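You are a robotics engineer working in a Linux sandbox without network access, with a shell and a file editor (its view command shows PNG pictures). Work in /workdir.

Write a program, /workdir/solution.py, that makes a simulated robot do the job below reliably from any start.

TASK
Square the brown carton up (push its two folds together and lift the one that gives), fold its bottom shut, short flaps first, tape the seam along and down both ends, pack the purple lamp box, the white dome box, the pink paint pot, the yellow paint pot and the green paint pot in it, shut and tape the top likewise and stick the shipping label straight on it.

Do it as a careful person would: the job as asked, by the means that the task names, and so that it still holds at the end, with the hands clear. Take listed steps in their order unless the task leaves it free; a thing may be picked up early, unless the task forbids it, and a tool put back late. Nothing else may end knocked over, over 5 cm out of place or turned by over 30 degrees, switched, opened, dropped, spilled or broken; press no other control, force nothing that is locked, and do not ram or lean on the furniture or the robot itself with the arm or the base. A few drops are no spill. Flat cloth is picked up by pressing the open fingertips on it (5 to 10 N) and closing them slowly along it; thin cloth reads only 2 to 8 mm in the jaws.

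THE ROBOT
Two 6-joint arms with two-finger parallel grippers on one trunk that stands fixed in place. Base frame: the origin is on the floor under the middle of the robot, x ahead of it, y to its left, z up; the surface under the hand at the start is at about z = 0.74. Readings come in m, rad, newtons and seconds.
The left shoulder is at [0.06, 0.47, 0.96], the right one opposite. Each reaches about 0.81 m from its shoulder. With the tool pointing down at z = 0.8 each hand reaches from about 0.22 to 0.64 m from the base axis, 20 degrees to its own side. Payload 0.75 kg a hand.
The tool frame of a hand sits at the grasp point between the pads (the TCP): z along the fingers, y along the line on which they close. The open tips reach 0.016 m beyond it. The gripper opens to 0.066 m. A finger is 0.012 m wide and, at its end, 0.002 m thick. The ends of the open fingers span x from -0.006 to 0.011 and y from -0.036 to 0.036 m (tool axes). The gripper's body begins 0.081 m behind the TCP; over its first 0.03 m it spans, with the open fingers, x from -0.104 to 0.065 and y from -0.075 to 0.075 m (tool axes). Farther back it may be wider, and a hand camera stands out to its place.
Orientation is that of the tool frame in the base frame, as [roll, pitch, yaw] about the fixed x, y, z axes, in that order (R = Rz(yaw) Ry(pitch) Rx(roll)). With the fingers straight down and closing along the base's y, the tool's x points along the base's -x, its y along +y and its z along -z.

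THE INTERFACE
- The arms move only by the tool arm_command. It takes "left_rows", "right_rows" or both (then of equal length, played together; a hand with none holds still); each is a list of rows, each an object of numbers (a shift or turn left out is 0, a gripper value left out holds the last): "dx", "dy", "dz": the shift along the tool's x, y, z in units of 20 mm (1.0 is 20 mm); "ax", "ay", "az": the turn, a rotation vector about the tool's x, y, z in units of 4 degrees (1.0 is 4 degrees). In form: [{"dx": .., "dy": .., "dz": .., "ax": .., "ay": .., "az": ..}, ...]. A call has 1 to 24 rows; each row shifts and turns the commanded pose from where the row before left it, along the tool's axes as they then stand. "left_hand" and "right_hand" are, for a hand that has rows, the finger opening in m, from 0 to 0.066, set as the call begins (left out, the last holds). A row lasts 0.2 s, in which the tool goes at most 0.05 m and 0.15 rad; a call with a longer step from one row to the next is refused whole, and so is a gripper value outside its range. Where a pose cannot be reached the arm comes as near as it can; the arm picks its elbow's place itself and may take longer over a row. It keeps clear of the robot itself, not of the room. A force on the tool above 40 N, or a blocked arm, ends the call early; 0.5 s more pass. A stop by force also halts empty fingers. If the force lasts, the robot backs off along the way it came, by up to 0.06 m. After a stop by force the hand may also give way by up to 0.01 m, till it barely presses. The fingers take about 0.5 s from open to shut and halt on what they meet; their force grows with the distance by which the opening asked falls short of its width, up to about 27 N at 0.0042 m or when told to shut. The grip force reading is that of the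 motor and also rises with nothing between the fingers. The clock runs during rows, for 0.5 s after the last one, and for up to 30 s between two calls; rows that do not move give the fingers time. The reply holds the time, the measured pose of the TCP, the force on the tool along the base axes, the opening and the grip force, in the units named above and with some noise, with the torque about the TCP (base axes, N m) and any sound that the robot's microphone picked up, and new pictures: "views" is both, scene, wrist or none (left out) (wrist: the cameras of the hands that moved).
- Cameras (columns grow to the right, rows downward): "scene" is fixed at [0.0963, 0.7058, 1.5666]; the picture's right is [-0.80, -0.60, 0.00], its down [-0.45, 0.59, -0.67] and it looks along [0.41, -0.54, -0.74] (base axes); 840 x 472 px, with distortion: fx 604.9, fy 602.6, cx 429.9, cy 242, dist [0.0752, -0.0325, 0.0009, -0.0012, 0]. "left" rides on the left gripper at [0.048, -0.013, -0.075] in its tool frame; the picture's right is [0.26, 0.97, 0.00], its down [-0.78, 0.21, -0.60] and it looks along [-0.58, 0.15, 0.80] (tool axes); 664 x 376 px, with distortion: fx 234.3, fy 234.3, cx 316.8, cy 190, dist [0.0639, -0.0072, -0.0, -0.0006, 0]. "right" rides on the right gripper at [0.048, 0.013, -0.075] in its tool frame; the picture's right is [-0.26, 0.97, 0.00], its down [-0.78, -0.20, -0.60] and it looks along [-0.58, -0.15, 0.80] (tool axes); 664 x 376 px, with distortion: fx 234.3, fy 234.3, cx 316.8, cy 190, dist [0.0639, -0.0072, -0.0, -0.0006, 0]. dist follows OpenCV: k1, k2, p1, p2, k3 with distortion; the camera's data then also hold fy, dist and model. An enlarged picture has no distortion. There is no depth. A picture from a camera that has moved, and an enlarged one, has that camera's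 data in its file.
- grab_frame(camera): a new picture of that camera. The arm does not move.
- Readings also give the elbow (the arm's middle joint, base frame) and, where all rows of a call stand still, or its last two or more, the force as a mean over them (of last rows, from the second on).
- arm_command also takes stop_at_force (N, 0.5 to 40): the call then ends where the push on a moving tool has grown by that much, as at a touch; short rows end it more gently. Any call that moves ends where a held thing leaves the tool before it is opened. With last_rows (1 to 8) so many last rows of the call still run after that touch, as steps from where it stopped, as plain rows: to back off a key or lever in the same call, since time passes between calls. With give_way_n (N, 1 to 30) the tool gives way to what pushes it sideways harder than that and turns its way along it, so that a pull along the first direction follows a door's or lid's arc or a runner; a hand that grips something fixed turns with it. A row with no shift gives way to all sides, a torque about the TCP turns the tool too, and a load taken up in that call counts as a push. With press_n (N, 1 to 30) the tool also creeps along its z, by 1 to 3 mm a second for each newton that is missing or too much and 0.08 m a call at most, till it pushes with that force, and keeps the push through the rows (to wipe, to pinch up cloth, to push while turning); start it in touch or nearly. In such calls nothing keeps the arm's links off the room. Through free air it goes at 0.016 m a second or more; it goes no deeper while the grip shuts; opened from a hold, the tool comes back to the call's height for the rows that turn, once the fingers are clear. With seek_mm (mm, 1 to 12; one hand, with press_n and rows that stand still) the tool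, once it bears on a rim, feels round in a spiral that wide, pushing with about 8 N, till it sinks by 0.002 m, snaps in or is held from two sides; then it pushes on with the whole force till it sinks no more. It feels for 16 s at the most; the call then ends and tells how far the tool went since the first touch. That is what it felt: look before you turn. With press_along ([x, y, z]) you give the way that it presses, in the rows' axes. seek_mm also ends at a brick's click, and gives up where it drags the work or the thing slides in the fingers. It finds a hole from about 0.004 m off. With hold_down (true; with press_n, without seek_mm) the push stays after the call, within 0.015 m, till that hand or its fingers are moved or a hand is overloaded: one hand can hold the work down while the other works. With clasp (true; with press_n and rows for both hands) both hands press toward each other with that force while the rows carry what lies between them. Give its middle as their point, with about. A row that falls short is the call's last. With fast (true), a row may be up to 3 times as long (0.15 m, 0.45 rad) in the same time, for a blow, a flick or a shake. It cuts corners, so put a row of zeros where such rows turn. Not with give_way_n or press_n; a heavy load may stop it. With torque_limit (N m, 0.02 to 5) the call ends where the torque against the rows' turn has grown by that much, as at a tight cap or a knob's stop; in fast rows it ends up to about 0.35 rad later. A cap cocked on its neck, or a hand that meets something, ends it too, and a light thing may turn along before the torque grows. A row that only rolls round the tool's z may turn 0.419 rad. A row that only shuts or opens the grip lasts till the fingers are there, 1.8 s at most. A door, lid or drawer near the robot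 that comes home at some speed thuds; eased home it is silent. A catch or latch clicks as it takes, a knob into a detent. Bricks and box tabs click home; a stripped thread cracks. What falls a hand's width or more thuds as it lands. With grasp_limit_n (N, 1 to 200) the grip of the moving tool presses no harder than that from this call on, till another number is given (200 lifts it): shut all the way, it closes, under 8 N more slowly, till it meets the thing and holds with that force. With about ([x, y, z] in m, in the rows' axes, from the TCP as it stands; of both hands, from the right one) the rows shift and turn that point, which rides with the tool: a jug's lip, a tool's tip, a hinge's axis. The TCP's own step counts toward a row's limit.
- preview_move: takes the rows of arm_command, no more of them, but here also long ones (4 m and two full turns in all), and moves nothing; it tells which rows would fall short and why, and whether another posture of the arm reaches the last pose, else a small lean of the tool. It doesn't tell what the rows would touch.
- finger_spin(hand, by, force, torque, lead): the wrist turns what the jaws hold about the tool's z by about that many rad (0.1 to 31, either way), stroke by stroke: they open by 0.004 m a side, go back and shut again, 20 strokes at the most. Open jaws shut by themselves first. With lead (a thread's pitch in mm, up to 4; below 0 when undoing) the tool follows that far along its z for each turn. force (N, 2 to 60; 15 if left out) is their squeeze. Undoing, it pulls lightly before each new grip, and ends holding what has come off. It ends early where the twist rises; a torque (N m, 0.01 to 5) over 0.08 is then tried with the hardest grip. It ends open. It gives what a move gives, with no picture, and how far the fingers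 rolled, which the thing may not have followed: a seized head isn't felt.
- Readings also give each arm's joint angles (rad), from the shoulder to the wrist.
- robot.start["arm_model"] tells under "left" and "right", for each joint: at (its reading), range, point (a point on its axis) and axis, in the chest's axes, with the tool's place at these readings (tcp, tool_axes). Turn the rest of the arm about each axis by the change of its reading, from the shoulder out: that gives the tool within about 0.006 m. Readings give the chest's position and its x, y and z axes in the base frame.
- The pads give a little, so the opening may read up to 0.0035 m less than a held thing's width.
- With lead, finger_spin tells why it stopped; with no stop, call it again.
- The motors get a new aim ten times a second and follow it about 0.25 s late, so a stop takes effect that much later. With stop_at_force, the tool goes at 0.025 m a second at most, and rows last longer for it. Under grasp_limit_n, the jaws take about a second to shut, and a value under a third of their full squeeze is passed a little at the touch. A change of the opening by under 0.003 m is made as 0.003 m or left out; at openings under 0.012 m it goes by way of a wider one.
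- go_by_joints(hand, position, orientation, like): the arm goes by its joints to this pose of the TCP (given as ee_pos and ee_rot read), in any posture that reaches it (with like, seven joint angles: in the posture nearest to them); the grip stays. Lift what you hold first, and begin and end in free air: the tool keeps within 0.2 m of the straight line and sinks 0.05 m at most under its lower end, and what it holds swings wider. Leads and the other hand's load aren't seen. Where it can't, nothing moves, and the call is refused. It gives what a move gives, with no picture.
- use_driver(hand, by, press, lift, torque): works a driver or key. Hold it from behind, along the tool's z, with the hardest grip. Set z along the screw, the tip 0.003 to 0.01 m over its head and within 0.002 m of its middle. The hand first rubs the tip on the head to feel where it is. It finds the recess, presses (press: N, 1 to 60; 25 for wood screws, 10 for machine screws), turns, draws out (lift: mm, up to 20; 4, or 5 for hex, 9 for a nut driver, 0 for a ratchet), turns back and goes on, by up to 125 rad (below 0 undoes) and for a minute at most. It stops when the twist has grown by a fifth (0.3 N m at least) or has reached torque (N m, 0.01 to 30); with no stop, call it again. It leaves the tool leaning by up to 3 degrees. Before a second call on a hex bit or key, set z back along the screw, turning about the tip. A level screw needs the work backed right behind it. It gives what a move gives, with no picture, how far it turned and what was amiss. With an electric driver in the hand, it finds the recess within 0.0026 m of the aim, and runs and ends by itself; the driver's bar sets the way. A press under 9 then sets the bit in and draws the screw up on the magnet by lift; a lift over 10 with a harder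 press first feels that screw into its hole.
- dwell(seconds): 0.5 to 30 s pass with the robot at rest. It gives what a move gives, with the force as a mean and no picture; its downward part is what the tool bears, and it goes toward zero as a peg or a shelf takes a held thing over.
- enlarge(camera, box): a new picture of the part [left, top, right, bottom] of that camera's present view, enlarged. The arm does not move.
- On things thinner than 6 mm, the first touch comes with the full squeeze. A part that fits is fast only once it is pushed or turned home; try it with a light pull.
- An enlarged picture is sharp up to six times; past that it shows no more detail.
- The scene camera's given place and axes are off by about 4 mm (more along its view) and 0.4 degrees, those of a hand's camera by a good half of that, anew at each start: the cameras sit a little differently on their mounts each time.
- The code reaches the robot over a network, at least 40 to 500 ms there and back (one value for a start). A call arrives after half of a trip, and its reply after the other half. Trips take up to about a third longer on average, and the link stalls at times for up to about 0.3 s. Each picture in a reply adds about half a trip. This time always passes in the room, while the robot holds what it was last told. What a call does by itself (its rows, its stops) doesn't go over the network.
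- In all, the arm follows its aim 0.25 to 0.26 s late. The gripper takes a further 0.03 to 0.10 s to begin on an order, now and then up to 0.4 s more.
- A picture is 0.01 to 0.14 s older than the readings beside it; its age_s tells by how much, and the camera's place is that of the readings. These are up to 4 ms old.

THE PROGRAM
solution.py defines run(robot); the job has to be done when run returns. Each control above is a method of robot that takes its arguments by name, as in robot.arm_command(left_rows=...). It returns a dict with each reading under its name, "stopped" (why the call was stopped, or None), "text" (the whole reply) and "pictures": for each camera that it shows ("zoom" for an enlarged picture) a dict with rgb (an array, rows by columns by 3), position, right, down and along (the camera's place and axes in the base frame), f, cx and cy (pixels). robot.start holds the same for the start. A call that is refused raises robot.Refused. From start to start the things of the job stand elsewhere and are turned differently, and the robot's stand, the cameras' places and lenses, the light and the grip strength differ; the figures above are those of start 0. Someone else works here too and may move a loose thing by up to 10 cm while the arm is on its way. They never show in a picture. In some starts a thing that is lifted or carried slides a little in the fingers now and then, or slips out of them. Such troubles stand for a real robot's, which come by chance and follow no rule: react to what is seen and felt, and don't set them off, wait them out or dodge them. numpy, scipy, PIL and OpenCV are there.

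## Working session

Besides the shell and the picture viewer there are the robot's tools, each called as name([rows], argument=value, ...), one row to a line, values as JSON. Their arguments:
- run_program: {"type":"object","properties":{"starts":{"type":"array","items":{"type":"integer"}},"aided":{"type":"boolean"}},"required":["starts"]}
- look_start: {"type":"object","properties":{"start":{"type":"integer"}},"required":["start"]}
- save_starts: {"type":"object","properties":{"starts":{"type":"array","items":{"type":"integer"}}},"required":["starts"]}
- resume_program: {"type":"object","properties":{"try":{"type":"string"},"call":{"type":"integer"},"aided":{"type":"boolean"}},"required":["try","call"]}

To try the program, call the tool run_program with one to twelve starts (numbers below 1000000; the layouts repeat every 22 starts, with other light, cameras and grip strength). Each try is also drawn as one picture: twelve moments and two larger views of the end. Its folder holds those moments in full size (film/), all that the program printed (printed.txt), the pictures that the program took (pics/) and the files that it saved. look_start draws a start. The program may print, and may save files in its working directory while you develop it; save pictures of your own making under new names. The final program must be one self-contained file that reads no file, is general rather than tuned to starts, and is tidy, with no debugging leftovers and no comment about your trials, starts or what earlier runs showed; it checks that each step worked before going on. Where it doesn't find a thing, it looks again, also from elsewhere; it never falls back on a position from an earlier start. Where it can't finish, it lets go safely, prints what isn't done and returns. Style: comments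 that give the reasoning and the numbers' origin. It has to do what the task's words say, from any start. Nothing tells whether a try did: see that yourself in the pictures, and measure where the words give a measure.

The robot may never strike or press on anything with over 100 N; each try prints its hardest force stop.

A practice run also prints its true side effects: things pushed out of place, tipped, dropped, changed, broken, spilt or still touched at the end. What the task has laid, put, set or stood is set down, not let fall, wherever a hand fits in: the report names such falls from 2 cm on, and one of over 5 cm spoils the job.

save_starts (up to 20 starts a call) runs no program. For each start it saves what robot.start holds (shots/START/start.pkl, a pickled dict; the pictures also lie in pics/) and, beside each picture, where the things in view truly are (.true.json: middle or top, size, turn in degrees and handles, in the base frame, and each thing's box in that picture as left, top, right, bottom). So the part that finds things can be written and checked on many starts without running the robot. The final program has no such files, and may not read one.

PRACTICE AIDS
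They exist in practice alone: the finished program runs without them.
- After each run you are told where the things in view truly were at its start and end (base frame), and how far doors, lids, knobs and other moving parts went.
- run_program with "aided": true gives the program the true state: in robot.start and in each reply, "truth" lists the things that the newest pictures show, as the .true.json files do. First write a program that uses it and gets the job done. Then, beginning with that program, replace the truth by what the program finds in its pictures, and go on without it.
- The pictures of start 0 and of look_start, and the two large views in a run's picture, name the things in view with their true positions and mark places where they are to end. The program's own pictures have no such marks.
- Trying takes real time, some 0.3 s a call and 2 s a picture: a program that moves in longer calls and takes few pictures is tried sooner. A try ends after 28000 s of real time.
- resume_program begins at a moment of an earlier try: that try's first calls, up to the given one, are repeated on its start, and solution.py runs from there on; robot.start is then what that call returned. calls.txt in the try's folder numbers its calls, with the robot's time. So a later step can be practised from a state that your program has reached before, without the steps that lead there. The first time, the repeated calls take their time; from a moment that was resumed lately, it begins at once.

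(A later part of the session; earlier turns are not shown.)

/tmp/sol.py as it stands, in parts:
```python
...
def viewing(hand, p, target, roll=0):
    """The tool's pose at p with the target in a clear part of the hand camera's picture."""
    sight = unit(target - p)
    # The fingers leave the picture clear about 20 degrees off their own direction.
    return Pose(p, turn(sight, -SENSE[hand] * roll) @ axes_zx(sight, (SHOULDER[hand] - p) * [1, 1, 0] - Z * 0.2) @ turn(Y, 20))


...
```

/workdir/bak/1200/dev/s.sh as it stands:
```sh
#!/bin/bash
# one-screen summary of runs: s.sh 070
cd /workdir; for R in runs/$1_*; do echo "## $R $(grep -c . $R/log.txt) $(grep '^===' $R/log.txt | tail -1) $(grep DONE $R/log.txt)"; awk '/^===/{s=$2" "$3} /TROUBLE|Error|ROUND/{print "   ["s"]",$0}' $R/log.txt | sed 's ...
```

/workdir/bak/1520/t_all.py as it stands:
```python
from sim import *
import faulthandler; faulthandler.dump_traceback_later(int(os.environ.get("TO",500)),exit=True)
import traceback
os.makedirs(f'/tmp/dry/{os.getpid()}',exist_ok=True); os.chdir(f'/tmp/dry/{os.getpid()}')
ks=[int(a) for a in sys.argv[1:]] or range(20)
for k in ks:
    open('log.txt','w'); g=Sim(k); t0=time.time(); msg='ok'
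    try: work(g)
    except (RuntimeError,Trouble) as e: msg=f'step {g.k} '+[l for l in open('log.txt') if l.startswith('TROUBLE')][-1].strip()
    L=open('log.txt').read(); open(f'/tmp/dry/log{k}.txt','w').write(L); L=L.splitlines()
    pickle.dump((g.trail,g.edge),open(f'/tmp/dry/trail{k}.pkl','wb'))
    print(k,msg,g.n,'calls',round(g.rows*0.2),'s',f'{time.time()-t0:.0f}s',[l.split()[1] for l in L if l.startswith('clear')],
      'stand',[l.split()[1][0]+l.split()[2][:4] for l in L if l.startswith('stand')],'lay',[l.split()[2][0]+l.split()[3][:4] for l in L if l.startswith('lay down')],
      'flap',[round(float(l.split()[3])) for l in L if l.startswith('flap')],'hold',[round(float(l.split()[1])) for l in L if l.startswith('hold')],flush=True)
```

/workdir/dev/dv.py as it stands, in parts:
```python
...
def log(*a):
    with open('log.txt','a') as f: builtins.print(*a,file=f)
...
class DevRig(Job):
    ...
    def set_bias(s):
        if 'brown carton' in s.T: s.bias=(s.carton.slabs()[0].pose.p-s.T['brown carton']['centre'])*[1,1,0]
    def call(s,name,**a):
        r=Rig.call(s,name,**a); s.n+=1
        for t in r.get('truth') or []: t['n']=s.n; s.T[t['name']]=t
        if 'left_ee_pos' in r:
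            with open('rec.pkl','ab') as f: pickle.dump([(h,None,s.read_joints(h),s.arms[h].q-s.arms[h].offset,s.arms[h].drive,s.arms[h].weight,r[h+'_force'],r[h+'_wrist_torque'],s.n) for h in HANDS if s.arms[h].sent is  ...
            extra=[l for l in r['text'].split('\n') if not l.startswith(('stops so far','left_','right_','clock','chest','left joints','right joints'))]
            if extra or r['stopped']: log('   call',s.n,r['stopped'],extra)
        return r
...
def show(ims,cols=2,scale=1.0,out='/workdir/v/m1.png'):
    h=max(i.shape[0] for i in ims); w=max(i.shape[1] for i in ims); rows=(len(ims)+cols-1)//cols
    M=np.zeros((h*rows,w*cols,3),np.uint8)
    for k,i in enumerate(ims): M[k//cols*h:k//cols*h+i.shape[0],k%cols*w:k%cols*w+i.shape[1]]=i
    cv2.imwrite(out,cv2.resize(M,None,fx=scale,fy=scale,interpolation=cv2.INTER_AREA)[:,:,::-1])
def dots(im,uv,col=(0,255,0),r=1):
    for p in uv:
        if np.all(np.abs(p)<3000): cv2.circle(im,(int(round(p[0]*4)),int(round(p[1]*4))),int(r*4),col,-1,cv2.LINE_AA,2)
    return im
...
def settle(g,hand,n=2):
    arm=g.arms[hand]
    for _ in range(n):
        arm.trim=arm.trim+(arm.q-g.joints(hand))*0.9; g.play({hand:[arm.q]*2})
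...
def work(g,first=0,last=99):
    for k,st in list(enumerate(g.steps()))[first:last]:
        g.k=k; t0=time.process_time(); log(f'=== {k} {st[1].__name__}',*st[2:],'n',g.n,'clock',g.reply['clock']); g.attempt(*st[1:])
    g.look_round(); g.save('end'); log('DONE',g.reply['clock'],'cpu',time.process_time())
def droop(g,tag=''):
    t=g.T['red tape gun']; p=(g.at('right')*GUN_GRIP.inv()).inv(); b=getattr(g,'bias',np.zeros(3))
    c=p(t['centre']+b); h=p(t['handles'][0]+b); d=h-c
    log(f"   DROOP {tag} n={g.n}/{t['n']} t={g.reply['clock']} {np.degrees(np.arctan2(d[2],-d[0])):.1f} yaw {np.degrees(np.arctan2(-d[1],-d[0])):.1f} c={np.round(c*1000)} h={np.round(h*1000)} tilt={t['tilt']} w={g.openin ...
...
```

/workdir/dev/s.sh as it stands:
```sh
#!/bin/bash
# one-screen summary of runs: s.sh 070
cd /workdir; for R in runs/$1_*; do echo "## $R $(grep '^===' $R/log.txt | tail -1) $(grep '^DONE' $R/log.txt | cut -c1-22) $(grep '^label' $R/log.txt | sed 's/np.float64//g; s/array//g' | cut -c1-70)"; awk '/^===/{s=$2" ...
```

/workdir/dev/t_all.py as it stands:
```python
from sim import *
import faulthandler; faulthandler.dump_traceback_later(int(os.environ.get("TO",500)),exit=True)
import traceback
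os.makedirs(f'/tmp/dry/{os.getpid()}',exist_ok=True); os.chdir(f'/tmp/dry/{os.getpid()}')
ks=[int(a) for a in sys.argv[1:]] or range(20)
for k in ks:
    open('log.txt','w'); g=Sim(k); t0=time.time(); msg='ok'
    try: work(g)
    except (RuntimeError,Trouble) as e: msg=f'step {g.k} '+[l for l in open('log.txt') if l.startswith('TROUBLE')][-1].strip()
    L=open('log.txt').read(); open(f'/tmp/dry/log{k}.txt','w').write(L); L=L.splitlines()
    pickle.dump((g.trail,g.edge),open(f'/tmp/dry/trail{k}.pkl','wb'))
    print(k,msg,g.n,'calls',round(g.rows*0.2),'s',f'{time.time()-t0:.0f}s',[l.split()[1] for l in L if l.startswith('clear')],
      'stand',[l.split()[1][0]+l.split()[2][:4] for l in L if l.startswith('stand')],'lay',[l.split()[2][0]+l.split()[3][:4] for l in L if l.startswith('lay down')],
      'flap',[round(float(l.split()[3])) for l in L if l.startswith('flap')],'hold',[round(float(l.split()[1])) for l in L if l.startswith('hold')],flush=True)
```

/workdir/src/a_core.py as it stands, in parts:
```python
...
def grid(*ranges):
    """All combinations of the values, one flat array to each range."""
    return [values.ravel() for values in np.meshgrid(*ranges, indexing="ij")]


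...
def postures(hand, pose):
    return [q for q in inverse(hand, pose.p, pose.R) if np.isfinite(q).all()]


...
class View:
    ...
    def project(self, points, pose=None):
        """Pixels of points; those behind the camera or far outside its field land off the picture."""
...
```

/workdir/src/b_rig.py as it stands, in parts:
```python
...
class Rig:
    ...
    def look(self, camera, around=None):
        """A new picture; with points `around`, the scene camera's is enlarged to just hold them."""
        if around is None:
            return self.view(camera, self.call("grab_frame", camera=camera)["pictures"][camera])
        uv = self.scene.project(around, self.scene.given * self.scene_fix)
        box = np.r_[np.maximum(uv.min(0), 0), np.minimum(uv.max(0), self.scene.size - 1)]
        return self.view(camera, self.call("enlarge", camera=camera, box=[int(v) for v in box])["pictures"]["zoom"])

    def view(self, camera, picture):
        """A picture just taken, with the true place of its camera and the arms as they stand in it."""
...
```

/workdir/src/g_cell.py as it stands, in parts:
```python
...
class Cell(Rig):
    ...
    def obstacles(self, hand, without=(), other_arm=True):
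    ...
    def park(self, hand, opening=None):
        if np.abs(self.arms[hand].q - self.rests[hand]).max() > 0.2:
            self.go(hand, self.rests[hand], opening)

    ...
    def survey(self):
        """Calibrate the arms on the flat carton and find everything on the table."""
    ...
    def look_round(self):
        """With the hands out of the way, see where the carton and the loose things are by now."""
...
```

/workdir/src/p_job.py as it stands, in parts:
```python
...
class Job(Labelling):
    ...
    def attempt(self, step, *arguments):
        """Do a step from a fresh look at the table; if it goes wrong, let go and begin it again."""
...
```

resume_program(try="095_start23", call=200, aided=true)

```text
start 23: the program ran to its end; ended at 810 s after 118 calls; force stops 1, the hardest at 41 N; side effects: none; picture: runs/097_start23/film.png
truly, at the start (base frame, m): brown carton middle [0.446, 0.067, 0.742], turned -75.0 degrees; purple lamp box middle [0.281, -0.249, 0.756], turned 82.0 degrees; brown carton inside top [0.403, 0.056, 0.828], turned -75.0 degrees; white dome box middle [0.345, -0.593, 0.76], turned -7.0 degrees; pink paint pot middle [0.437, 0.356, 0.76], turned -90.0 degrees; yellow paint pot middle [0.314, 0.264, 0.76], turned 47.0 degrees; green paint pot middle [0.404, 0.449, 0.76], turned 35.0 degrees; shipping label middle [0.615, 0.227, 0.815], turned -89.0 degrees; brown carton back bottom flap middle [0.4, -0.121, 0.752], turned to 0.0 degrees (shut 90.0, open 0.0); brown carton right bottom flap middle [0.413, -0.154, 0.745], turned to -0.0 degrees (shut 90.0, open 0.0); brown carton back wall middle [0.491, -0.097, 0.752], turned to 178.0 degrees (shut 90.0, open 0.0); brown carton front bottom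 flap middle [0.355, 0.043, 0.742], turned to 0.0 degrees (shut 90.0, open 0.0); brown carton left bottom flap middle [0.35, 0.077, 0.749], turned to 0.0 degrees (shut 90.0, open 0.0); brown carton left wall middle [0.437, 0.101, 0.749], turned to 2.0 degrees (shut 90.0, open 0.0); brown carton back top flap middle [0.581, -0.072, 0.752], turned to 0.0 degrees (shut 90.0, open 0.0); brown carton front top flap middle [0.536, 0.092, 0.742], turned to 0.0 degrees (shut 90.0, open 0.0)
truly, at the end (base frame, m): brown carton middle [0.333, -0.077, 0.876], turned -42.0 degrees; purple lamp box middle [0.288, -0.304, 0.756], turned 90.0 degrees; brown carton inside top [0.391, -0.012, 0.921], turned -42.0 degrees; white dome box middle [0.345, -0.593, 0.76], turned -7.0 degrees; pink paint pot middle [0.437, 0.356, 0.76], turned -90.0 degrees; yellow paint pot middle [0.31, 0.304, 0.76], turned 52.0 degrees; green paint pot middle [0.404, 0.449, 0.76], turned 35.0 degrees; shipping label middle [0.615, 0.227, 0.815], turned -89.0 degrees; red tape gun middle [0.429, -0.431, 0.769], turned 4.0 degrees; brown carton right bottom flap middle [0.452, -0.065, 0.921], turned to 93.0 degrees (shut 90.0, open 0.0); brown carton right wall middle [0.484, -0.095, 0.876], turned to 88.3 degrees (shut 90.0, open 0.0); brown carton front bottom flap middle [0.362, -0.045, 0.927], turned to 90.3 degrees (shut 90.0, open 0.0); brown carton left wall middle [0.302, 0.067, 0.876], turned to 88.3 degrees (shut 90.0, open 0.0); brown carton left bottom flap middle [0.333, 0.038, 0.921], turned to 93.0 degrees (shut 90.0, open 0.0); brown carton back wall middle [0.452, 0.049, 0.876], turned to 91.7 degrees (shut 90.0, open 0.0); brown carton back bottom flap middle [0.423, 0.017, 0.927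], turned to 90.4 degrees (shut 90.0, open 0.0)
truly, parts that move: brown carton back bottom flap turns from 90 (shut) to 0 (open) degrees: 0 at the start, -3.8 to 90.4 on the way, 90.4 at the end; brown carton right bottom flap turns from 90 (shut) to 0 (open) degrees: -0 at the start, -0 to 152.8 on the way, 93 at the end; brown carton back wall turns from 90 (shut) to 0 (open) degrees: 178 at the start, 45 to 178 on the way, 91.7 at the end; brown carton front bottom flap turns from 90 (shut) to 0 (open) degrees: 0 at the start, -3.6 to 90.4 on the way, 90.3 at the end; brown carton left bottom flap turns from 90 (shut) to 0 (open) degrees: 0 at the start, 0 to 152.9 on the way, 93 at the end; brown carton left wall turns from 90 (shut) to 0 (open) degrees: 2 at the start, 2 to 135 on the way, 88.3 at the end; brown carton back top flap turns from 90 (shut) to 0 (open) degrees: 0 at the start, -2.7 to 2.1 on the way, 0.8 at the end; brown carton front top flap turns from 90 (shut) to 0 (open) degrees: 0 at the start, 0 to 3.9 on the way, 0.9 at the end
Trouble: a move was stopped (stopped in row 11 (right hand): the held thing left the tool; the commanded pose is now the measured one).
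Trouble: the gun was moved.
```

```bash
cd /workdir; grep -n "SAVED end" runs/097_start23/log.txt runs/095_start2[05]/log.txt; grep -n "def viewing" -A10 src/*.py; cat > solution.py <<'E'
import sys; sys.path.insert(0,'/workdir/dev')
from dv import *
@guarded
def run(robot):
    f=sorted(glob.glob('/workdir/runs/097_start23/c*.pkl'),key=lambda s:int(s.split('/c')[-1][:-4]))[-1]
    g=DevRig(robot,f); ends(g)
E
cat >> dev/dv.py <<'E'
def ends(g,tag=''):
    "pictures of both ends of the standing carton, with 10 mm marks down the wall"
    D=g.carton.deck; ims=[]
    for s in (-1,1):
        target=D((s*0.124,0,-0.03)); best=None
        for hand in HANDS:
            gaps=g.gaps(hand,g.obstacles(hand),OPEN)
            for d,y,z,r in zip(*grid([0.13,0.16,0.19],[-0.1,-0.05,0,0.05,0.1],[0.04,0.08,0.12,0.16],np.arange(-180,180,30))):
                for q in postures(hand,viewing(hand,D((s*(0.124+d),y,z)),target,r)):
                    if gaps(q[None])[0]>0.015:
                        c=np.hypot(y,z+0.03)/d+d*2
                        if best is None or c<best[0]: best=(c,hand,q)
        c,hand,q=best; g.go(hand,q); g.settle(hand); v=g.look(hand); uv=v.project(target[None])[0]
        v=g.view(hand,g.call('enlarge',camera=hand,box=[int(max(uv[0]-110,0)),int(max(uv[1]-80,0)),int(min(uv[0]+110,663)),int(min(uv[1]+80,375))])['pictures']['zoom'])
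        im=np.clip(255*(v.rgb/255)**0.55,0,255).astype(np.uint8).copy()
        for y in (-0.035,0.035): dots(im,v.project(D(np.array([(s*0.124,y,-k*0.01) for k in range(8)]))),r=2)
        ims.append(im); g.park(hand)
    show(ims,2,out=f'ends{tag}.png')
E
```

```text
runs/097_start23/log.txt:102:SAVED end after call 318
runs/095_start20/log.txt:570:SAVED end after call 645
runs/095_start25/log.txt:641:SAVED end after call 642
src/d_calib.py:71:def viewing(hand, p, target, roll=0):
src/d_calib.py-72-    """The tool's pose at p with the target in a clear part of the hand camera's picture."""
src/d_calib.py-73-    sight = unit(target - p)
src/d_calib.py-74-    # The fingers leave the picture clear about 20 degrees off their own direction.
src/d_calib.py-75-    return Pose(p, turn(sight, -SENSE[hand] * roll) @ axes_zx(sight, (SHOULDER[hand] - p) * [1, 1, 0] - Z * 0.2) @ turn(Y, 20))
src/d_calib.py-76-
src/d_calib.py-77-
src/d_calib.py-78-def calibration_postures(arm, middle):
src/d_calib.py-79-    """Postures that show the carton to the hand's camera, with the wrist bent and rolled differently."""
src/d_calib.py-80-    side, found = -SENSE[arm.hand], []
src/d_calib.py-81-    for x, y, z, roll in ((0.30, 0.20, 1.08, 0), (0.50, 0.22, 1.02, 40), (0.48, 0.30, 0.93, -10),
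```

resume_program(try="097_start23", call=318, aided=true)

```text
start 23: the program ran to its end; ended at 848 s after 15 calls; force stops 0; side effects: none; picture: runs/098_start23/film.png
truly, at the start (base frame, m): brown carton middle [0.446, 0.067, 0.742], turned -75.0 degrees; purple lamp box middle [0.281, -0.249, 0.756], turned 82.0 degrees; brown carton inside top [0.403, 0.056, 0.828], turned -75.0 degrees; white dome box middle [0.345, -0.593, 0.76], turned -7.0 degrees; pink paint pot middle [0.437, 0.356, 0.76], turned -90.0 degrees; yellow paint pot middle [0.314, 0.264, 0.76], turned 47.0 degrees; green paint pot middle [0.404, 0.449, 0.76], turned 35.0 degrees; shipping label middle [0.615, 0.227, 0.815], turned -89.0 degrees; brown carton back bottom flap middle [0.4, -0.121, 0.752], turned to 0.0 degrees (shut 90.0, open 0.0); brown carton right bottom flap middle [0.413, -0.154, 0.745], turned to -0.0 degrees (shut 90.0, open 0.0); brown carton back wall middle [0.491, -0.097, 0.752], turned to 178.0 degrees (shut 90.0, open 0.0); brown carton front bottom flap middle [0.355, 0.043, 0.742], turned to 0.0 degrees (shut 90.0, open 0.0); brown carton left bottom flap middle [0.35, 0.077, 0.749], turned to 0.0 degrees (shut 90.0, open 0.0); brown carton left wall middle [0.437, 0.101, 0.749], turned to 2.0 degrees (shut 90.0, open 0.0); brown carton back top flap middle [0.581, -0.072, 0.752], turned to 0.0 degrees (shut 90.0, open 0.0); brown carton front top flap middle [0.536, 0.092, 0.742], turned to 0.0 degrees (shut 90.0, open 0.0)
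truly, at the end (base frame, m): brown carton middle [0.331, -0.08, 0.876], turned -40.0 degrees; purple lamp box middle [0.286, -0.276, 0.756], turned 96.0 degrees; brown carton inside top [0.387, -0.014, 0.921], turned -40.0 degrees; white dome box middle [0.345, -0.593, 0.76], turned -7.0 degrees; pink paint pot middle [0.437, 0.356, 0.76], turned -90.0 degrees; yellow paint pot middle [0.31, 0.304, 0.76], turned 52.0 degrees; green paint pot middle [0.404, 0.449, 0.76], turned 35.0 degrees; shipping label middle [0.615, 0.227, 0.815], turned -89.0 degrees; red tape gun middle [0.353, -0.356, 0.769], turned -150.0 degrees; brown carton front bottom flap middle [0.354, -0.054, 0.953], turned to 53.4 degrees (shut 90.0, open 0.0); brown carton right bottom flap middle [0.451, -0.066, 0.921], turned to 92.9 degrees (shut 90.0, open 0.0); brown carton right wall middle [0.483, -0.094, 0.876], turned to 87.8 degrees (shut 90.0, open 0.0); brown carton left wall middle [0.297, 0.063, 0.876], turned to 87.8 degrees (shut 90.0, open 0.0); brown carton left bottom flap middle [0.329, 0.034, 0.921], turned to 92.9 degrees (shut 90.0, open 0.0); brown carton back bottom flap middle [0.426, 0.022, 0.953], turned to 53.5 degrees (shut 90.0, open 0.0); brown carton back wall middle [0.448, 0.048, 0.876], turned to 92.2 degrees (shut 90.0, open 0.0)
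truly, parts that move: brown carton back bottom flap turns from 90 (shut) to 0 (open) degrees: 0 at the start, 0 to 90.4 on the way, 53.5 at the end; brown carton right bottom flap turns from 90 (shut) to 0 (open) degrees: -0 at the start, -0 to 93.2 on the way, 92.9 at the end; brown carton back wall turns from 90 (shut) to 0 (open) degrees: 178 at the start, 90.8 to 178 on the way, 92.2 at the end; brown carton front bottom flap turns from 90 (shut) to 0 (open) degrees: 0 at the start, 0 to 90.4 on the way, 53.4 at the end; brown carton left bottom flap turns from 90 (shut) to 0 (open) degrees: 0 at the start, 0 to 93.2 on the way, 92.9 at the end; brown carton left wall turns from 90 (shut) to 0 (open) degrees: 2 at the start, 2 to 89.2 on the way, 87.8 at the end; brown carton back top flap turns from 90 (shut) to 0 (open) degrees: 0 at the start, 0 to 1.6 on the way, 1.5 at the end; brown carton front top flap turns from 90 (shut) to 0 (open) degrees: 0 at the start, 0 to 0.9 on the way, 0.5 at the end
```

```bash
cd /workdir; python - <<'E'
import re
s=open('dev/dv.py').read()
s=s.replace("""g.attempt(*st[1:])
    g.look_round()""","""g.attempt(*st[1:])
        if k in getattr(g,'shoot',()):
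            try: ends(g,str(k))
            except Exception as e: log('ends failed',repr(e))
    g.look_round()""")
open('dev/dv.py','w').write(s)
E
cat dev/full.py; cat > solution.py <<'E'
import sys; sys.path.insert(0,'/workdir/dev')
from dv import *
@guarded
def run(robot):
    g=DevRig(robot); g.shoot=(4,17); g.survey(); g.set_bias(); work(g)
E
cd dev; timeout 500 python t_all.py 3 2>&1 | tail -5
```

```text
import sys; sys.path.insert(0,'/workdir/dev')
from dv import *
@guarded
def run(robot):
    g=DevRig(robot)
    g.survey(); g.set_bias(); log('bias',g.bias,g.edge); work(g)
3 ok 393 calls 730 s 129s ['lamp', 'green', 'pink'] stand ['l5.69', 'l0.33'] lay ['l2.45'] flap [8, 7, 1, 0, 5, 7, 1, 2, 1, 3] hold [0, 1, 0, 0, 0, 1, 0, 0, 0]
```

run_program(starts=[37,40,41,44,46,51], aided=true)

```text
start 37: the program ran to its end; ended at 1751 s after 669 calls; force stops 0; side effects: none; picture: runs/099_start37/film.png
truly, at the start (base frame, m): brown carton middle [0.523, -0.007, 0.742], turned -90.0 degrees; purple lamp box middle [0.33, -0.252, 0.756], turned 129.0 degrees; brown carton inside top [0.479, -0.007, 0.828], turned -90.0 degrees; white dome box middle [0.438, -0.534, 0.76], turned 147.0 degrees; pink paint pot middle [0.336, 0.166, 0.76], turned 17.0 degrees; yellow paint pot middle [0.334, 0.072, 0.76], turned -81.0 degrees; green paint pot middle [0.543, 0.453, 0.76], turned -154.0 degrees; shipping label middle [0.434, 0.295, 0.815], turned -64.0 degrees; brown carton back bottom flap middle [0.431, -0.177, 0.752], turned to 0.0 degrees (shut 90.0, open 0.0); brown carton back wall middle [0.525, -0.177, 0.752], turned to 178.0 degrees (shut 90.0, open 0.0); brown carton front bottom flap middle [0.429, -0.008, 0.742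], turned to 0.0 degrees (shut 90.0, open 0.0); brown carton left bottom flap middle [0.433, 0.028, 0.749], turned to 0.0 degrees (shut 90.0, open 0.0); label feeder middle [0.457, 0.307, 0.777], turned -64.0 degrees; brown carton left wall middle [0.523, 0.028, 0.749], turned to 2.0 degrees (shut 90.0, open 0.0); brown carton back top flap middle [0.619, -0.176, 0.752], turned to 0.0 degrees (shut 90.0, open 0.0); brown carton front top flap middle [0.617, -0.006, 0.742], turned to 0.0 degrees (shut 90.0, open 0.0)
truly, at the end (base frame, m): brown carton middle [0.443, 0.061, 0.792], turned -43.0 degrees; shipping label middle [0.352, -0.035, 0.845], turned -133.0 degrees; label feeder middle [0.457, 0.307, 0.777], turned -64.0 degrees; red tape gun middle [0.634, -0.357, 0.769], turned -11.0 degrees; brown carton right top flap middle [0.444, -0.06, 0.836], turned to 93.9 degrees (shut 90.0, open 0.0); brown carton back top flap middle [0.36, -0.039, 0.843], turned to 90.2 degrees (shut 90.0, open 0.0)
truly, parts that move: brown carton back bottom flap turns from 90 (shut) to 0 (open) degrees: 0 at the start, -2.4 to 90.3 on the way, 90 at the end; brown carton back wall turns from 90 (shut) to 0 (open) degrees: 178 at the start, 45 to 178 on the way, 92.2 at the end; brown carton front bottom flap turns from 90 (shut) to 0 (open) degrees: 0 at the start, 0 to 90.4 on the way, 90 at the end; brown carton left bottom flap turns from 90 (shut) to 0 (open) degrees: 0 at the start, 0 to 154.8 on the way, 89.7 at the end; brown carton left wall turns from 90 (shut) to 0 (open) degrees: 2 at the start, 2 to 135 on the way, 87.8 at the end; brown carton back top flap turns from 90 (shut) to 0 (open) degrees: 0 at the start, -71.8 to 90.4 on the way, 90.2 at the end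; brown carton front top flap turns from 90 (shut) to 0 (open) degrees: 0 at the start, -74.5 to 90.4 on the way, 90.3 at the end; brown carton left top flap turns from 90 (shut) to 0 (open) degrees: 0 at the start, 0 to 156.9 on the way, 95.7 at the end

start 40: the program ran to its end; ended at 1527 s after 620 calls; force stops 0; side effects: none; picture: runs/099_start40/film.png
truly, at the start (base frame, m): brown carton middle [0.48, 0.085, 0.742], turned -90.0 degrees; purple lamp box middle [0.353, -0.523, 0.756], turned -151.0 degrees; brown carton inside top [0.435, 0.085, 0.828], turned -90.0 degrees; white dome box middle [0.455, -0.469, 0.76], turned 180.0 degrees; pink paint pot middle [0.386, 0.47, 0.76], turned -117.0 degrees; yellow paint pot middle [0.399, 0.282, 0.76], turned -148.0 degrees; green paint pot middle [0.432, 0.381, 0.76], turned 167.0 degrees; shipping label middle [0.555, 0.34, 0.815], turned -90.0 degrees; brown carton back bottom flap middle [0.386, -0.085, 0.752], turned to 0.0 degrees (shut 90.0, open 0.0); brown carton left bottom flap middle [0.39, 0.12, 0.749], turned to 0.0 degrees (shut 90.0, open 0.0); brown carton back wall middle [0.48, -0.085, 0.752], turned to 178.0 degrees (shut 90.0, open 0.0); brown carton front bottom flap middle [0.386, 0.085, 0.742], turned to 0.0 degrees (shut 90.0, open 0.0); brown carton left wall middle [0.48, 0.12, 0.749], turned to 2.0 degrees (shut 90.0, open 0.0); brown carton back top flap middle [0.574, -0.085, 0.752], turned to 0.0 degrees (shut 90.0, open 0.0); label feeder middle [0.581, 0.34, 0.777], turned -90.0 degrees; brown carton left top flap middle [0.57, 0.12, 0.749], turned to 0.0 degrees (shut 90.0, open 0.0)
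truly, at the end (base frame, m): brown carton middle [0.456, 0.053, 0.792], turned -44.0 degrees; shipping label middle [0.364, -0.043, 0.845], turned -134.0 degrees; red tape gun middle [0.553, -0.34, 0.769], turned 9.0 degrees; brown carton right top flap middle [0.454, -0.064, 0.835], turned to 95.0 degrees (shut 90.0, open 0.0); brown carton back top flap middle [0.367, -0.042, 0.843], turned to 90.4 degrees (shut 90.0, open 0.0)
truly, parts that move: brown carton back bottom flap turns from 90 (shut) to 0 (open) degrees: 0 at the start, -2.5 to 90.5 on the way, 90 at the end; brown carton left bottom flap turns from 90 (shut) to 0 (open) degrees: 0 at the start, 0 to 153.4 on the way, 89.7 at the end; brown carton back wall turns from 90 (shut) to 0 (open) degrees: 178 at the start, 45 to 178 on the way, 90.3 at the end; brown carton front bottom flap turns from 90 (shut) to 0 (open) degrees: 0 at the start, 0 to 90.5 on the way, 90 at the end; brown carton left wall turns from 90 (shut) to 0 (open) degrees: 2 at the start, 2 to 135 on the way, 89.7 at the end; brown carton back top flap turns from 90 (shut) to 0 (open) degrees: 0 at the start, -70.7 to 90.6 on the way, 90.4 at the end; brown carton left top flap turns from 90 (shut) to 0 (open) degrees: 0 at the start, 0 to 156.2 on the way, 95.3 at the end; brown carton front top flap turns from 90 (shut) to 0 (open) degrees: 0 at the start, -71.4 to 90.6 on the way, 90.5 at the end

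start 41: the program ran to its end; ended at 1455 s after 566 calls; force stops 0; side effects: none; picture: runs/099_start41/film.png
truly, at the start (base frame, m): brown carton middle [0.419, 0.105, 0.742], turned -77.0 degrees; purple lamp box middle [0.353, -0.327, 0.756], turned -85.0 degrees; brown carton inside top [0.376, 0.096, 0.828], turned -77.0 degrees; white dome box middle [0.414, -0.51, 0.76], turned 133.0 degrees; pink paint pot middle [0.455, 0.301, 0.76], turned 157.0 degrees; yellow paint pot middle [0.491, 0.602, 0.76], turned -31.0 degrees; green paint pot middle [0.41, 0.396, 0.76], turned 139.0 degrees; shipping label middle [0.582, 0.36, 0.815], turned -70.0 degrees; label feeder middle [0.606, 0.368, 0.777], turned -70.0 degrees; brown carton left wall middle [0.412, 0.14, 0.749], turned to 2.0 degrees (shut 90.0, open 0.0); brown carton left top flap middle [0.499, 0.16, 0.749], turned to 0.0 degrees (shut 90.0, open 0.0); brown carton back bottom flap middle [0.365, -0.081, 0.752], turned to 0.0 degrees (shut 90.0, open 0.0); brown carton left bottom flap middle [0.324, 0.12, 0.749], turned to 0.0 degrees (shut 90.0, open 0.0); brown carton front bottom flap middle [0.328, 0.085, 0.742], turned to 0.0 degrees (shut 90.0, open 0.0); brown carton front top flap middle [0.511, 0.126, 0.742], turned to 0.0 degrees (shut 90.0, open 0.0); brown carton back wall middle [0.457, -0.06, 0.752], turned to 178.0 degrees (shut 90.0, open 0.0)
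truly, at the end (base frame, m): brown carton middle [0.459, 0.06, 0.792], turned -45.0 degrees; shipping label middle [0.367, -0.034, 0.845], turned -134.0 degrees; red tape gun middle [0.547, -0.315, 0.769], turned 3.0 degrees; brown carton right top flap middle [0.454, -0.058, 0.837], turned to 93.2 degrees (shut 90.0, open 0.0); brown carton back top flap middle [0.368, -0.034, 0.843], turned to 90.3 degrees (shut 90.0, open 0.0)
truly, parts that move: brown carton left wall turns from 90 (shut) to 0 (open) degrees: 2 at the start, 2 to 135 on the way, 89.5 at the end; brown carton left top flap turns from 90 (shut) to 0 (open) degrees: 0 at the start, 0 to 156.2 on the way, 95.3 at the end; brown carton back bottom flap turns from 90 (shut) to 0 (open) degrees: 0 at the start, -2.4 to 90.4 on the way, 90 at the end; brown carton left bottom flap turns from 90 (shut) to 0 (open) degrees: 0 at the start, 0 to 152.9 on the way, 89.7 at the end; brown carton front bottom flap turns from 90 (shut) to 0 (open) degrees: 0 at the start, 0 to 90.5 on the way, 90 at the end; brown carton front top flap turns from 90 (shut) to 0 (open) degrees: 0 at the start, -75 to 90.5 on the way, 90.4 at the end; brown carton back wall turns from 90 (shut) to 0 (open) degrees: 178 at the start, 45 to 178 on the way, 90.5 at the end; brown carton back top flap turns from 90 (shut) to 0 (open) degrees: 0 at the start, -72.5 to 90.5 on the way, 90.3 at the end

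start 44: the program ran to its end; ended at 1861 s after 636 calls; force stops 0; side effects: none; picture: runs/099_start44/film.png
truly, at the start (base frame, m): brown carton middle [0.455, 0.058, 0.742], turned -84.0 degrees; purple lamp box middle [0.366, -0.296, 0.756], turned -73.0 degrees; brown carton inside top [0.41, 0.053, 0.828], turned -84.0 degrees; white dome box middle [0.5, -0.526, 0.76], turned 24.0 degrees; pink paint pot middle [0.328, 0.239, 0.76], turned -178.0 degrees; yellow paint pot middle [0.508, 0.505, 0.76], turned -12.0 degrees; green paint pot middle [0.382, 0.375, 0.76], turned -149.0 degrees; shipping label middle [0.489, 0.288, 0.815], turned -83.0 degrees; label feeder middle [0.515, 0.291, 0.777], turned -83.0 degrees; brown carton left wall middle [0.451, 0.093, 0.749], turned to 2.0 degrees (shut 90.0, open 0.0); brown carton left top flap middle [0.541, 0.102, 0.749], turned to 0.0 degrees (shut 90.0, open 0.0); brown carton back bottom flap middle [0.379, -0.121, 0.752], turned to 0.0 degrees (shut 90.0, open 0.0); brown carton front bottom flap middle [0.361, 0.048, 0.742], turned to 0.0 degrees (shut 90.0, open 0.0); brown carton left bottom flap middle [0.362, 0.083, 0.749], turned to 0.0 degrees (shut 90.0, open 0.0); brown carton front top flap middle [0.548, 0.067, 0.742], turned to 0.0 degrees (shut 90.0, open 0.0); brown carton right bottom flap middle [0.386, -0.155, 0.745], turned to -0.0 degrees (shut 90.0, open 0.0)
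truly, at the end (base frame, m): brown carton middle [0.452, 0.071, 0.792], turned -44.0 degrees; shipping label middle [0.357, -0.014, 0.846], turned -136.0 degrees; label feeder middle [0.515, 0.291, 0.777], turned -83.0 degrees; brown carton left top flap middle [0.333, 0.065, 0.835], turned to 95.9 degrees (shut 90.0, open 0.0); brown carton left wall middle [0.303, 0.096, 0.792], turned to 91.3 degrees (shut 90.0, open 0.0); brown carton front top flap middle [0.422, 0.041, 0.843], turned to 90.3 degrees (shut 90.0, open 0.0)
truly, parts that move: brown carton left wall turns from 90 (shut) to 0 (open) degrees: 2 at the start, 2 to 94.2 on the way, 91.3 at the end; brown carton left top flap turns from 90 (shut) to 0 (open) degrees: 0 at the start, 0 to 157 on the way, 95.9 at the end; brown carton back bottom flap turns from 90 (shut) to 0 (open) degrees: 0 at the start, -2.4 to 90.4 on the way, 90 at the end; brown carton front bottom flap turns from 90 (shut) to 0 (open) degrees: 0 at the start, -0.4 to 90.4 on the way, 90 at the end; brown carton left bottom flap turns from 90 (shut) to 0 (open) degrees: 0 at the start, 0 to 155.8 on the way, 89.7 at the end; brown carton front top flap turns from 90 (shut) to 0 (open) degrees: 0 at the start, -71.6 to 90.5 on the way, 90.3 at the end; brown carton right bottom flap turns from 90 (shut) to 0 (open) degrees: -0 at the start, -0 to 151.7 on the way, 89.7 at the end; brown carton back top flap turns from 90 (shut) to 0 (open) degrees: 0 at the start, -71.2 to 90.5 on the way, 90.2 at the end
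Trouble: the carton was moved.
Trouble: a flap does not give.
Trouble: a flap does not give.

start 46: the program ran to its end; ended at 1508 s after 610 calls; force stops 0; side effects: none; picture: runs/099_start46/film.png
truly, at the start (base frame, m): brown carton middle [0.37, 0.013, 0.742], turned -81.0 degrees; purple lamp box middle [0.306, -0.344, 0.756], turned -106.0 degrees; brown carton inside top [0.325, 0.006, 0.828], turned -81.0 degrees; white dome box middle [0.304, -0.583, 0.76], turned -85.0 degrees; pink paint pot middle [0.445, 0.306, 0.76], turned 92.0 degrees; yellow paint pot middle [0.284, 0.485, 0.76], turned -89.0 degrees; green paint pot middle [0.377, 0.206, 0.76], turned -167.0 degrees; shipping label middle [0.587, 0.2, 0.815], turned -65.0 degrees; brown carton back bottom flap middle [0.304, -0.17, 0.752], turned to 0.0 degrees (shut 90.0, open 0.0); brown carton back wall middle [0.397, -0.155, 0.752], turned to 178.0 degrees (shut 90.0, open 0.0); brown carton right bottom flap middle [0.314, -0.204, 0.745], turned to -0.0 degrees (shut 90.0, open 0.0); brown carton right wall middle [0.402, -0.189, 0.745], turned to 2.0 degrees (shut 90.0, open 0.0); brown carton front bottom flap middle [0.277, -0.002, 0.742], turned to 0.0 degrees (shut 90.0, open 0.0); brown carton left bottom flap middle [0.275, 0.033, 0.749], turned to 0.0 degrees (shut 90.0, open 0.0); brown carton left wall middle [0.364, 0.048, 0.749], turned to 2.0 degrees (shut 90.0, open 0.0); brown carton back top flap middle [0.489, -0.139, 0.752], turned to 0.0 degrees (shut 90.0, open 0.0)
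truly, at the end (base frame, m): brown carton middle [0.457, 0.061, 0.792], turned -46.0 degrees; shipping label middle [0.43, 0.038, 0.845], turned -137.0 degrees; brown carton left top flap middle [0.341, 0.056, 0.835], turned to 95.7 degrees (shut 90.0, open 0.0); brown carton left wall middle [0.31, 0.086, 0.792], turned to 89.2 degrees (shut 90.0, open 0.0); label feeder middle [0.611, 0.21, 0.777], turned -64.0 degrees
truly, parts that move: brown carton back bottom flap turns from 90 (shut) to 0 (open) degrees: 0 at the start, -2.4 to 90.4 on the way, 90 at the end; brown carton back wall turns from 90 (shut) to 0 (open) degrees: 178 at the start, 45 to 178 on the way, 90.8 at the end; brown carton right bottom flap turns from 90 (shut) to 0 (open) degrees: -0 at the start, -0 to 152 on the way, 89.7 at the end; brown carton right wall turns from 90 (shut) to 0 (open) degrees: 2 at the start, 2 to 135 on the way, 89.2 at the end; brown carton front bottom flap turns from 90 (shut) to 0 (open) degrees: 0 at the start, 0 to 90.5 on the way, 90 at the end; brown carton left bottom flap turns from 90 (shut) to 0 (open) degrees: 0 at the start, 0 to 153.2 on the way, 89.7 at the end; brown carton left wall turns from 90 (shut) to 0 (open) degrees: 2 at the start, 2 to 135 on the way, 89.2 at the end; brown carton back top flap turns from 90 (shut) to 0 (open) degrees: 0 at the start, -73.1 to 90.6 on the way, 90.2 at the end
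/workdir/dev/dv.py:125: RuntimeWarning: Mean of empty slice.
  a,b=np.array(a),np.array(b); R=Rotation.align_vectors(b-b.mean(0),a-a.mean(0))[0].as_matrix()
  ret = ret.dtype.type(ret / rcount)

start 51: the program ran to its end; ended at 1477 s after 584 calls; force stops 0; side effects: none; picture: runs/099_start51/film.png
truly, at the start (base frame, m): brown carton middle [0.461, 0.158, 0.742], turned -98.0 degrees; purple lamp box middle [0.368, -0.209, 0.756], turned -107.0 degrees; brown carton inside top [0.417, 0.163, 0.828], turned -98.0 degrees; white dome box middle [0.335, -0.335, 0.76], turned 59.0 degrees; pink paint pot middle [0.381, 0.58, 0.76], turned -53.0 degrees; yellow paint pot middle [0.391, 0.397, 0.76], turned -41.0 degrees; green paint pot middle [0.443, 0.497, 0.76], turned -16.0 degrees; shipping label middle [0.56, 0.453, 0.815], turned -62.0 degrees; brown carton back bottom flap middle [0.346, 0.001, 0.752], turned to 0.0 degrees (shut 90.0, open 0.0); brown carton back wall middle [0.439, -0.011, 0.752], turned to 178.0 degrees (shut 90.0, open 0.0); brown carton front bottom flap middle [0.368, 0.17, 0.742], turned to 0.0 degrees (shut 90.0, open 0.0); brown carton left bottom flap middle [0.377, 0.204, 0.749], turned to 0.0 degrees (shut 90.0, open 0.0); brown carton back top flap middle [0.532, -0.023, 0.752], turned to 0.0 degrees (shut 90.0, open 0.0); brown carton left wall middle [0.466, 0.192, 0.749], turned to 2.0 degrees (shut 90.0, open 0.0); brown carton front top flap middle [0.554, 0.145, 0.742], turned to 0.0 degrees (shut 90.0, open 0.0); brown carton left top flap middle [0.555, 0.181, 0.749], turned to 0.0 degrees (shut 90.0, open 0.0)
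truly, at the end (base frame, m): brown carton middle [0.455, 0.064, 0.792], turned -41.0 degrees; shipping label middle [0.366, -0.031, 0.845], turned -131.0 degrees; brown carton right top flap middle [0.457, -0.051, 0.835], turned to 94.9 degrees (shut 90.0, open 0.0); brown carton back top flap middle [0.368, -0.033, 0.843], turned to 90.3 degrees (shut 90.0, open 0.0)
truly, parts that move: brown carton back bottom flap turns from 90 (shut) to 0 (open) degrees: 0 at the start, -2.4 to 90.4 on the way, 90 at the end; brown carton back wall turns from 90 (shut) to 0 (open) degrees: 178 at the start, 45 to 178 on the way, 89.1 at the end; brown carton front bottom flap turns from 90 (shut) to 0 (open) degrees: 0 at the start, 0 to 90.4 on the way, 90 at the end; brown carton left bottom flap turns from 90 (shut) to 0 (open) degrees: 0 at the start, 0 to 153.7 on the way, 89.7 at the end; brown carton back top flap turns from 90 (shut) to 0 (open) degrees: 0 at the start, -70 to 90.6 on the way, 90.3 at the end; brown carton left wall turns from 90 (shut) to 0 (open) degrees: 2 at the start, 2 to 94.3 on the way, 90.9 at the end; brown carton front top flap turns from 90 (shut) to 0 (open) degrees: 0 at the start, -71.7 to 90.5 on the way, 90.4 at the end; brown carton left top flap turns from 90 (shut) to 0 (open) degrees: 0 at the start, 0 to 156.2 on the way, 95.4 at the end
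```

```bash
cd /workdir; dev/s.sh 099 | cut -c1-200; ls runs/099_*/ends*; python - <<'E'
import cv2,glob,numpy as np
fs=sorted(glob.glob('runs/099_*/ends4.png'))
ims=[cv2.resize(cv2.imread(f),(800,300),interpolation=cv2.INTER_AREA) for f in fs]
while len(ims)%2: ims.append(ims[0]*0)
cv2.imwrite('v/m1.png',np.vstack([np.hstack(ims[i:i+2]) for i in range(0,len(ims),2)]))
fs=sorted(glob.glob('runs/099_*/ends17.png'))
ims=[cv2.resize(cv2.imread(f),(800,300),interpolation=cv2.INTER_AREA) for f in fs]
while len(ims)%2: ims.append(ims[0]*0)
cv2.imwrite('v/m2.png',np.vstack([np.hstack(ims[i:i+2]) for i in range(0,len(ims),2)]))
E
```

```text
## runs/099_start37 === 17 label n 608 clock 1607.7 DONE 1749.3 cpu 256.23 label (([ 8., 43.,  1.]), ((0.0076741801383705096), (0.054731089311180
## runs/099_start40 === 17 label n 557 clock 1402.0 DONE 1525.8 cpu 235.54 label (([ 4., 45.,  1.]), ((0.004099458936692659), (0.0110773809864003
## runs/099_start41 === 17 label n 504 clock 1330.9 DONE 1454.3 cpu 223.58 label (([ 4., 42.,  1.]), ((0.0036055512754639926), (0.339821478536768
## runs/099_start44 === 17 label n 575 clock 1712.2 DONE 1858.6 cpu 274.02 label (([ 6., 45.,  1.]), ((0.00604152298679729), (0.7841216198628355)
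   [5 lay_down] TROUBLE 231 the carton was moved lay_down:160 hold_down:39 press_on:27 confirm_carton:228
   [14 fold_short_flaps] TROUBLE 447 a flap does not give fold_short_flaps:82 push_flaps:66
   [14 fold_short_flaps] TROUBLE 467 a flap does not give fold_short_flaps:82 push_flaps:66
## runs/099_start46 === 17 label n 542 clock 1367.6 DONE 1506.9 cpu 234.15 label (([ -1., -46.,   1.]), ((0.0033541019662496874), (1.709703501063
## runs/099_start51 === 17 label n 526 clock 1352.3 DONE 1475.5 cpu 230.52 label (([ 6., 41.,  1.]), ((0.006855253081790856), (0.0142231898992259
runs/099_start37/ends17.png
runs/099_start37/ends4.png
runs/099_start40/ends17.png
runs/099_start40/ends4.png
runs/099_start41/ends17.png
runs/099_start41/ends4.png
runs/099_start44/ends17.png
runs/099_start44/ends4.png
runs/099_start46/ends17.png
runs/099_start46/ends4.png
runs/099_start51/ends17.png
runs/099_start51/ends4.png
```

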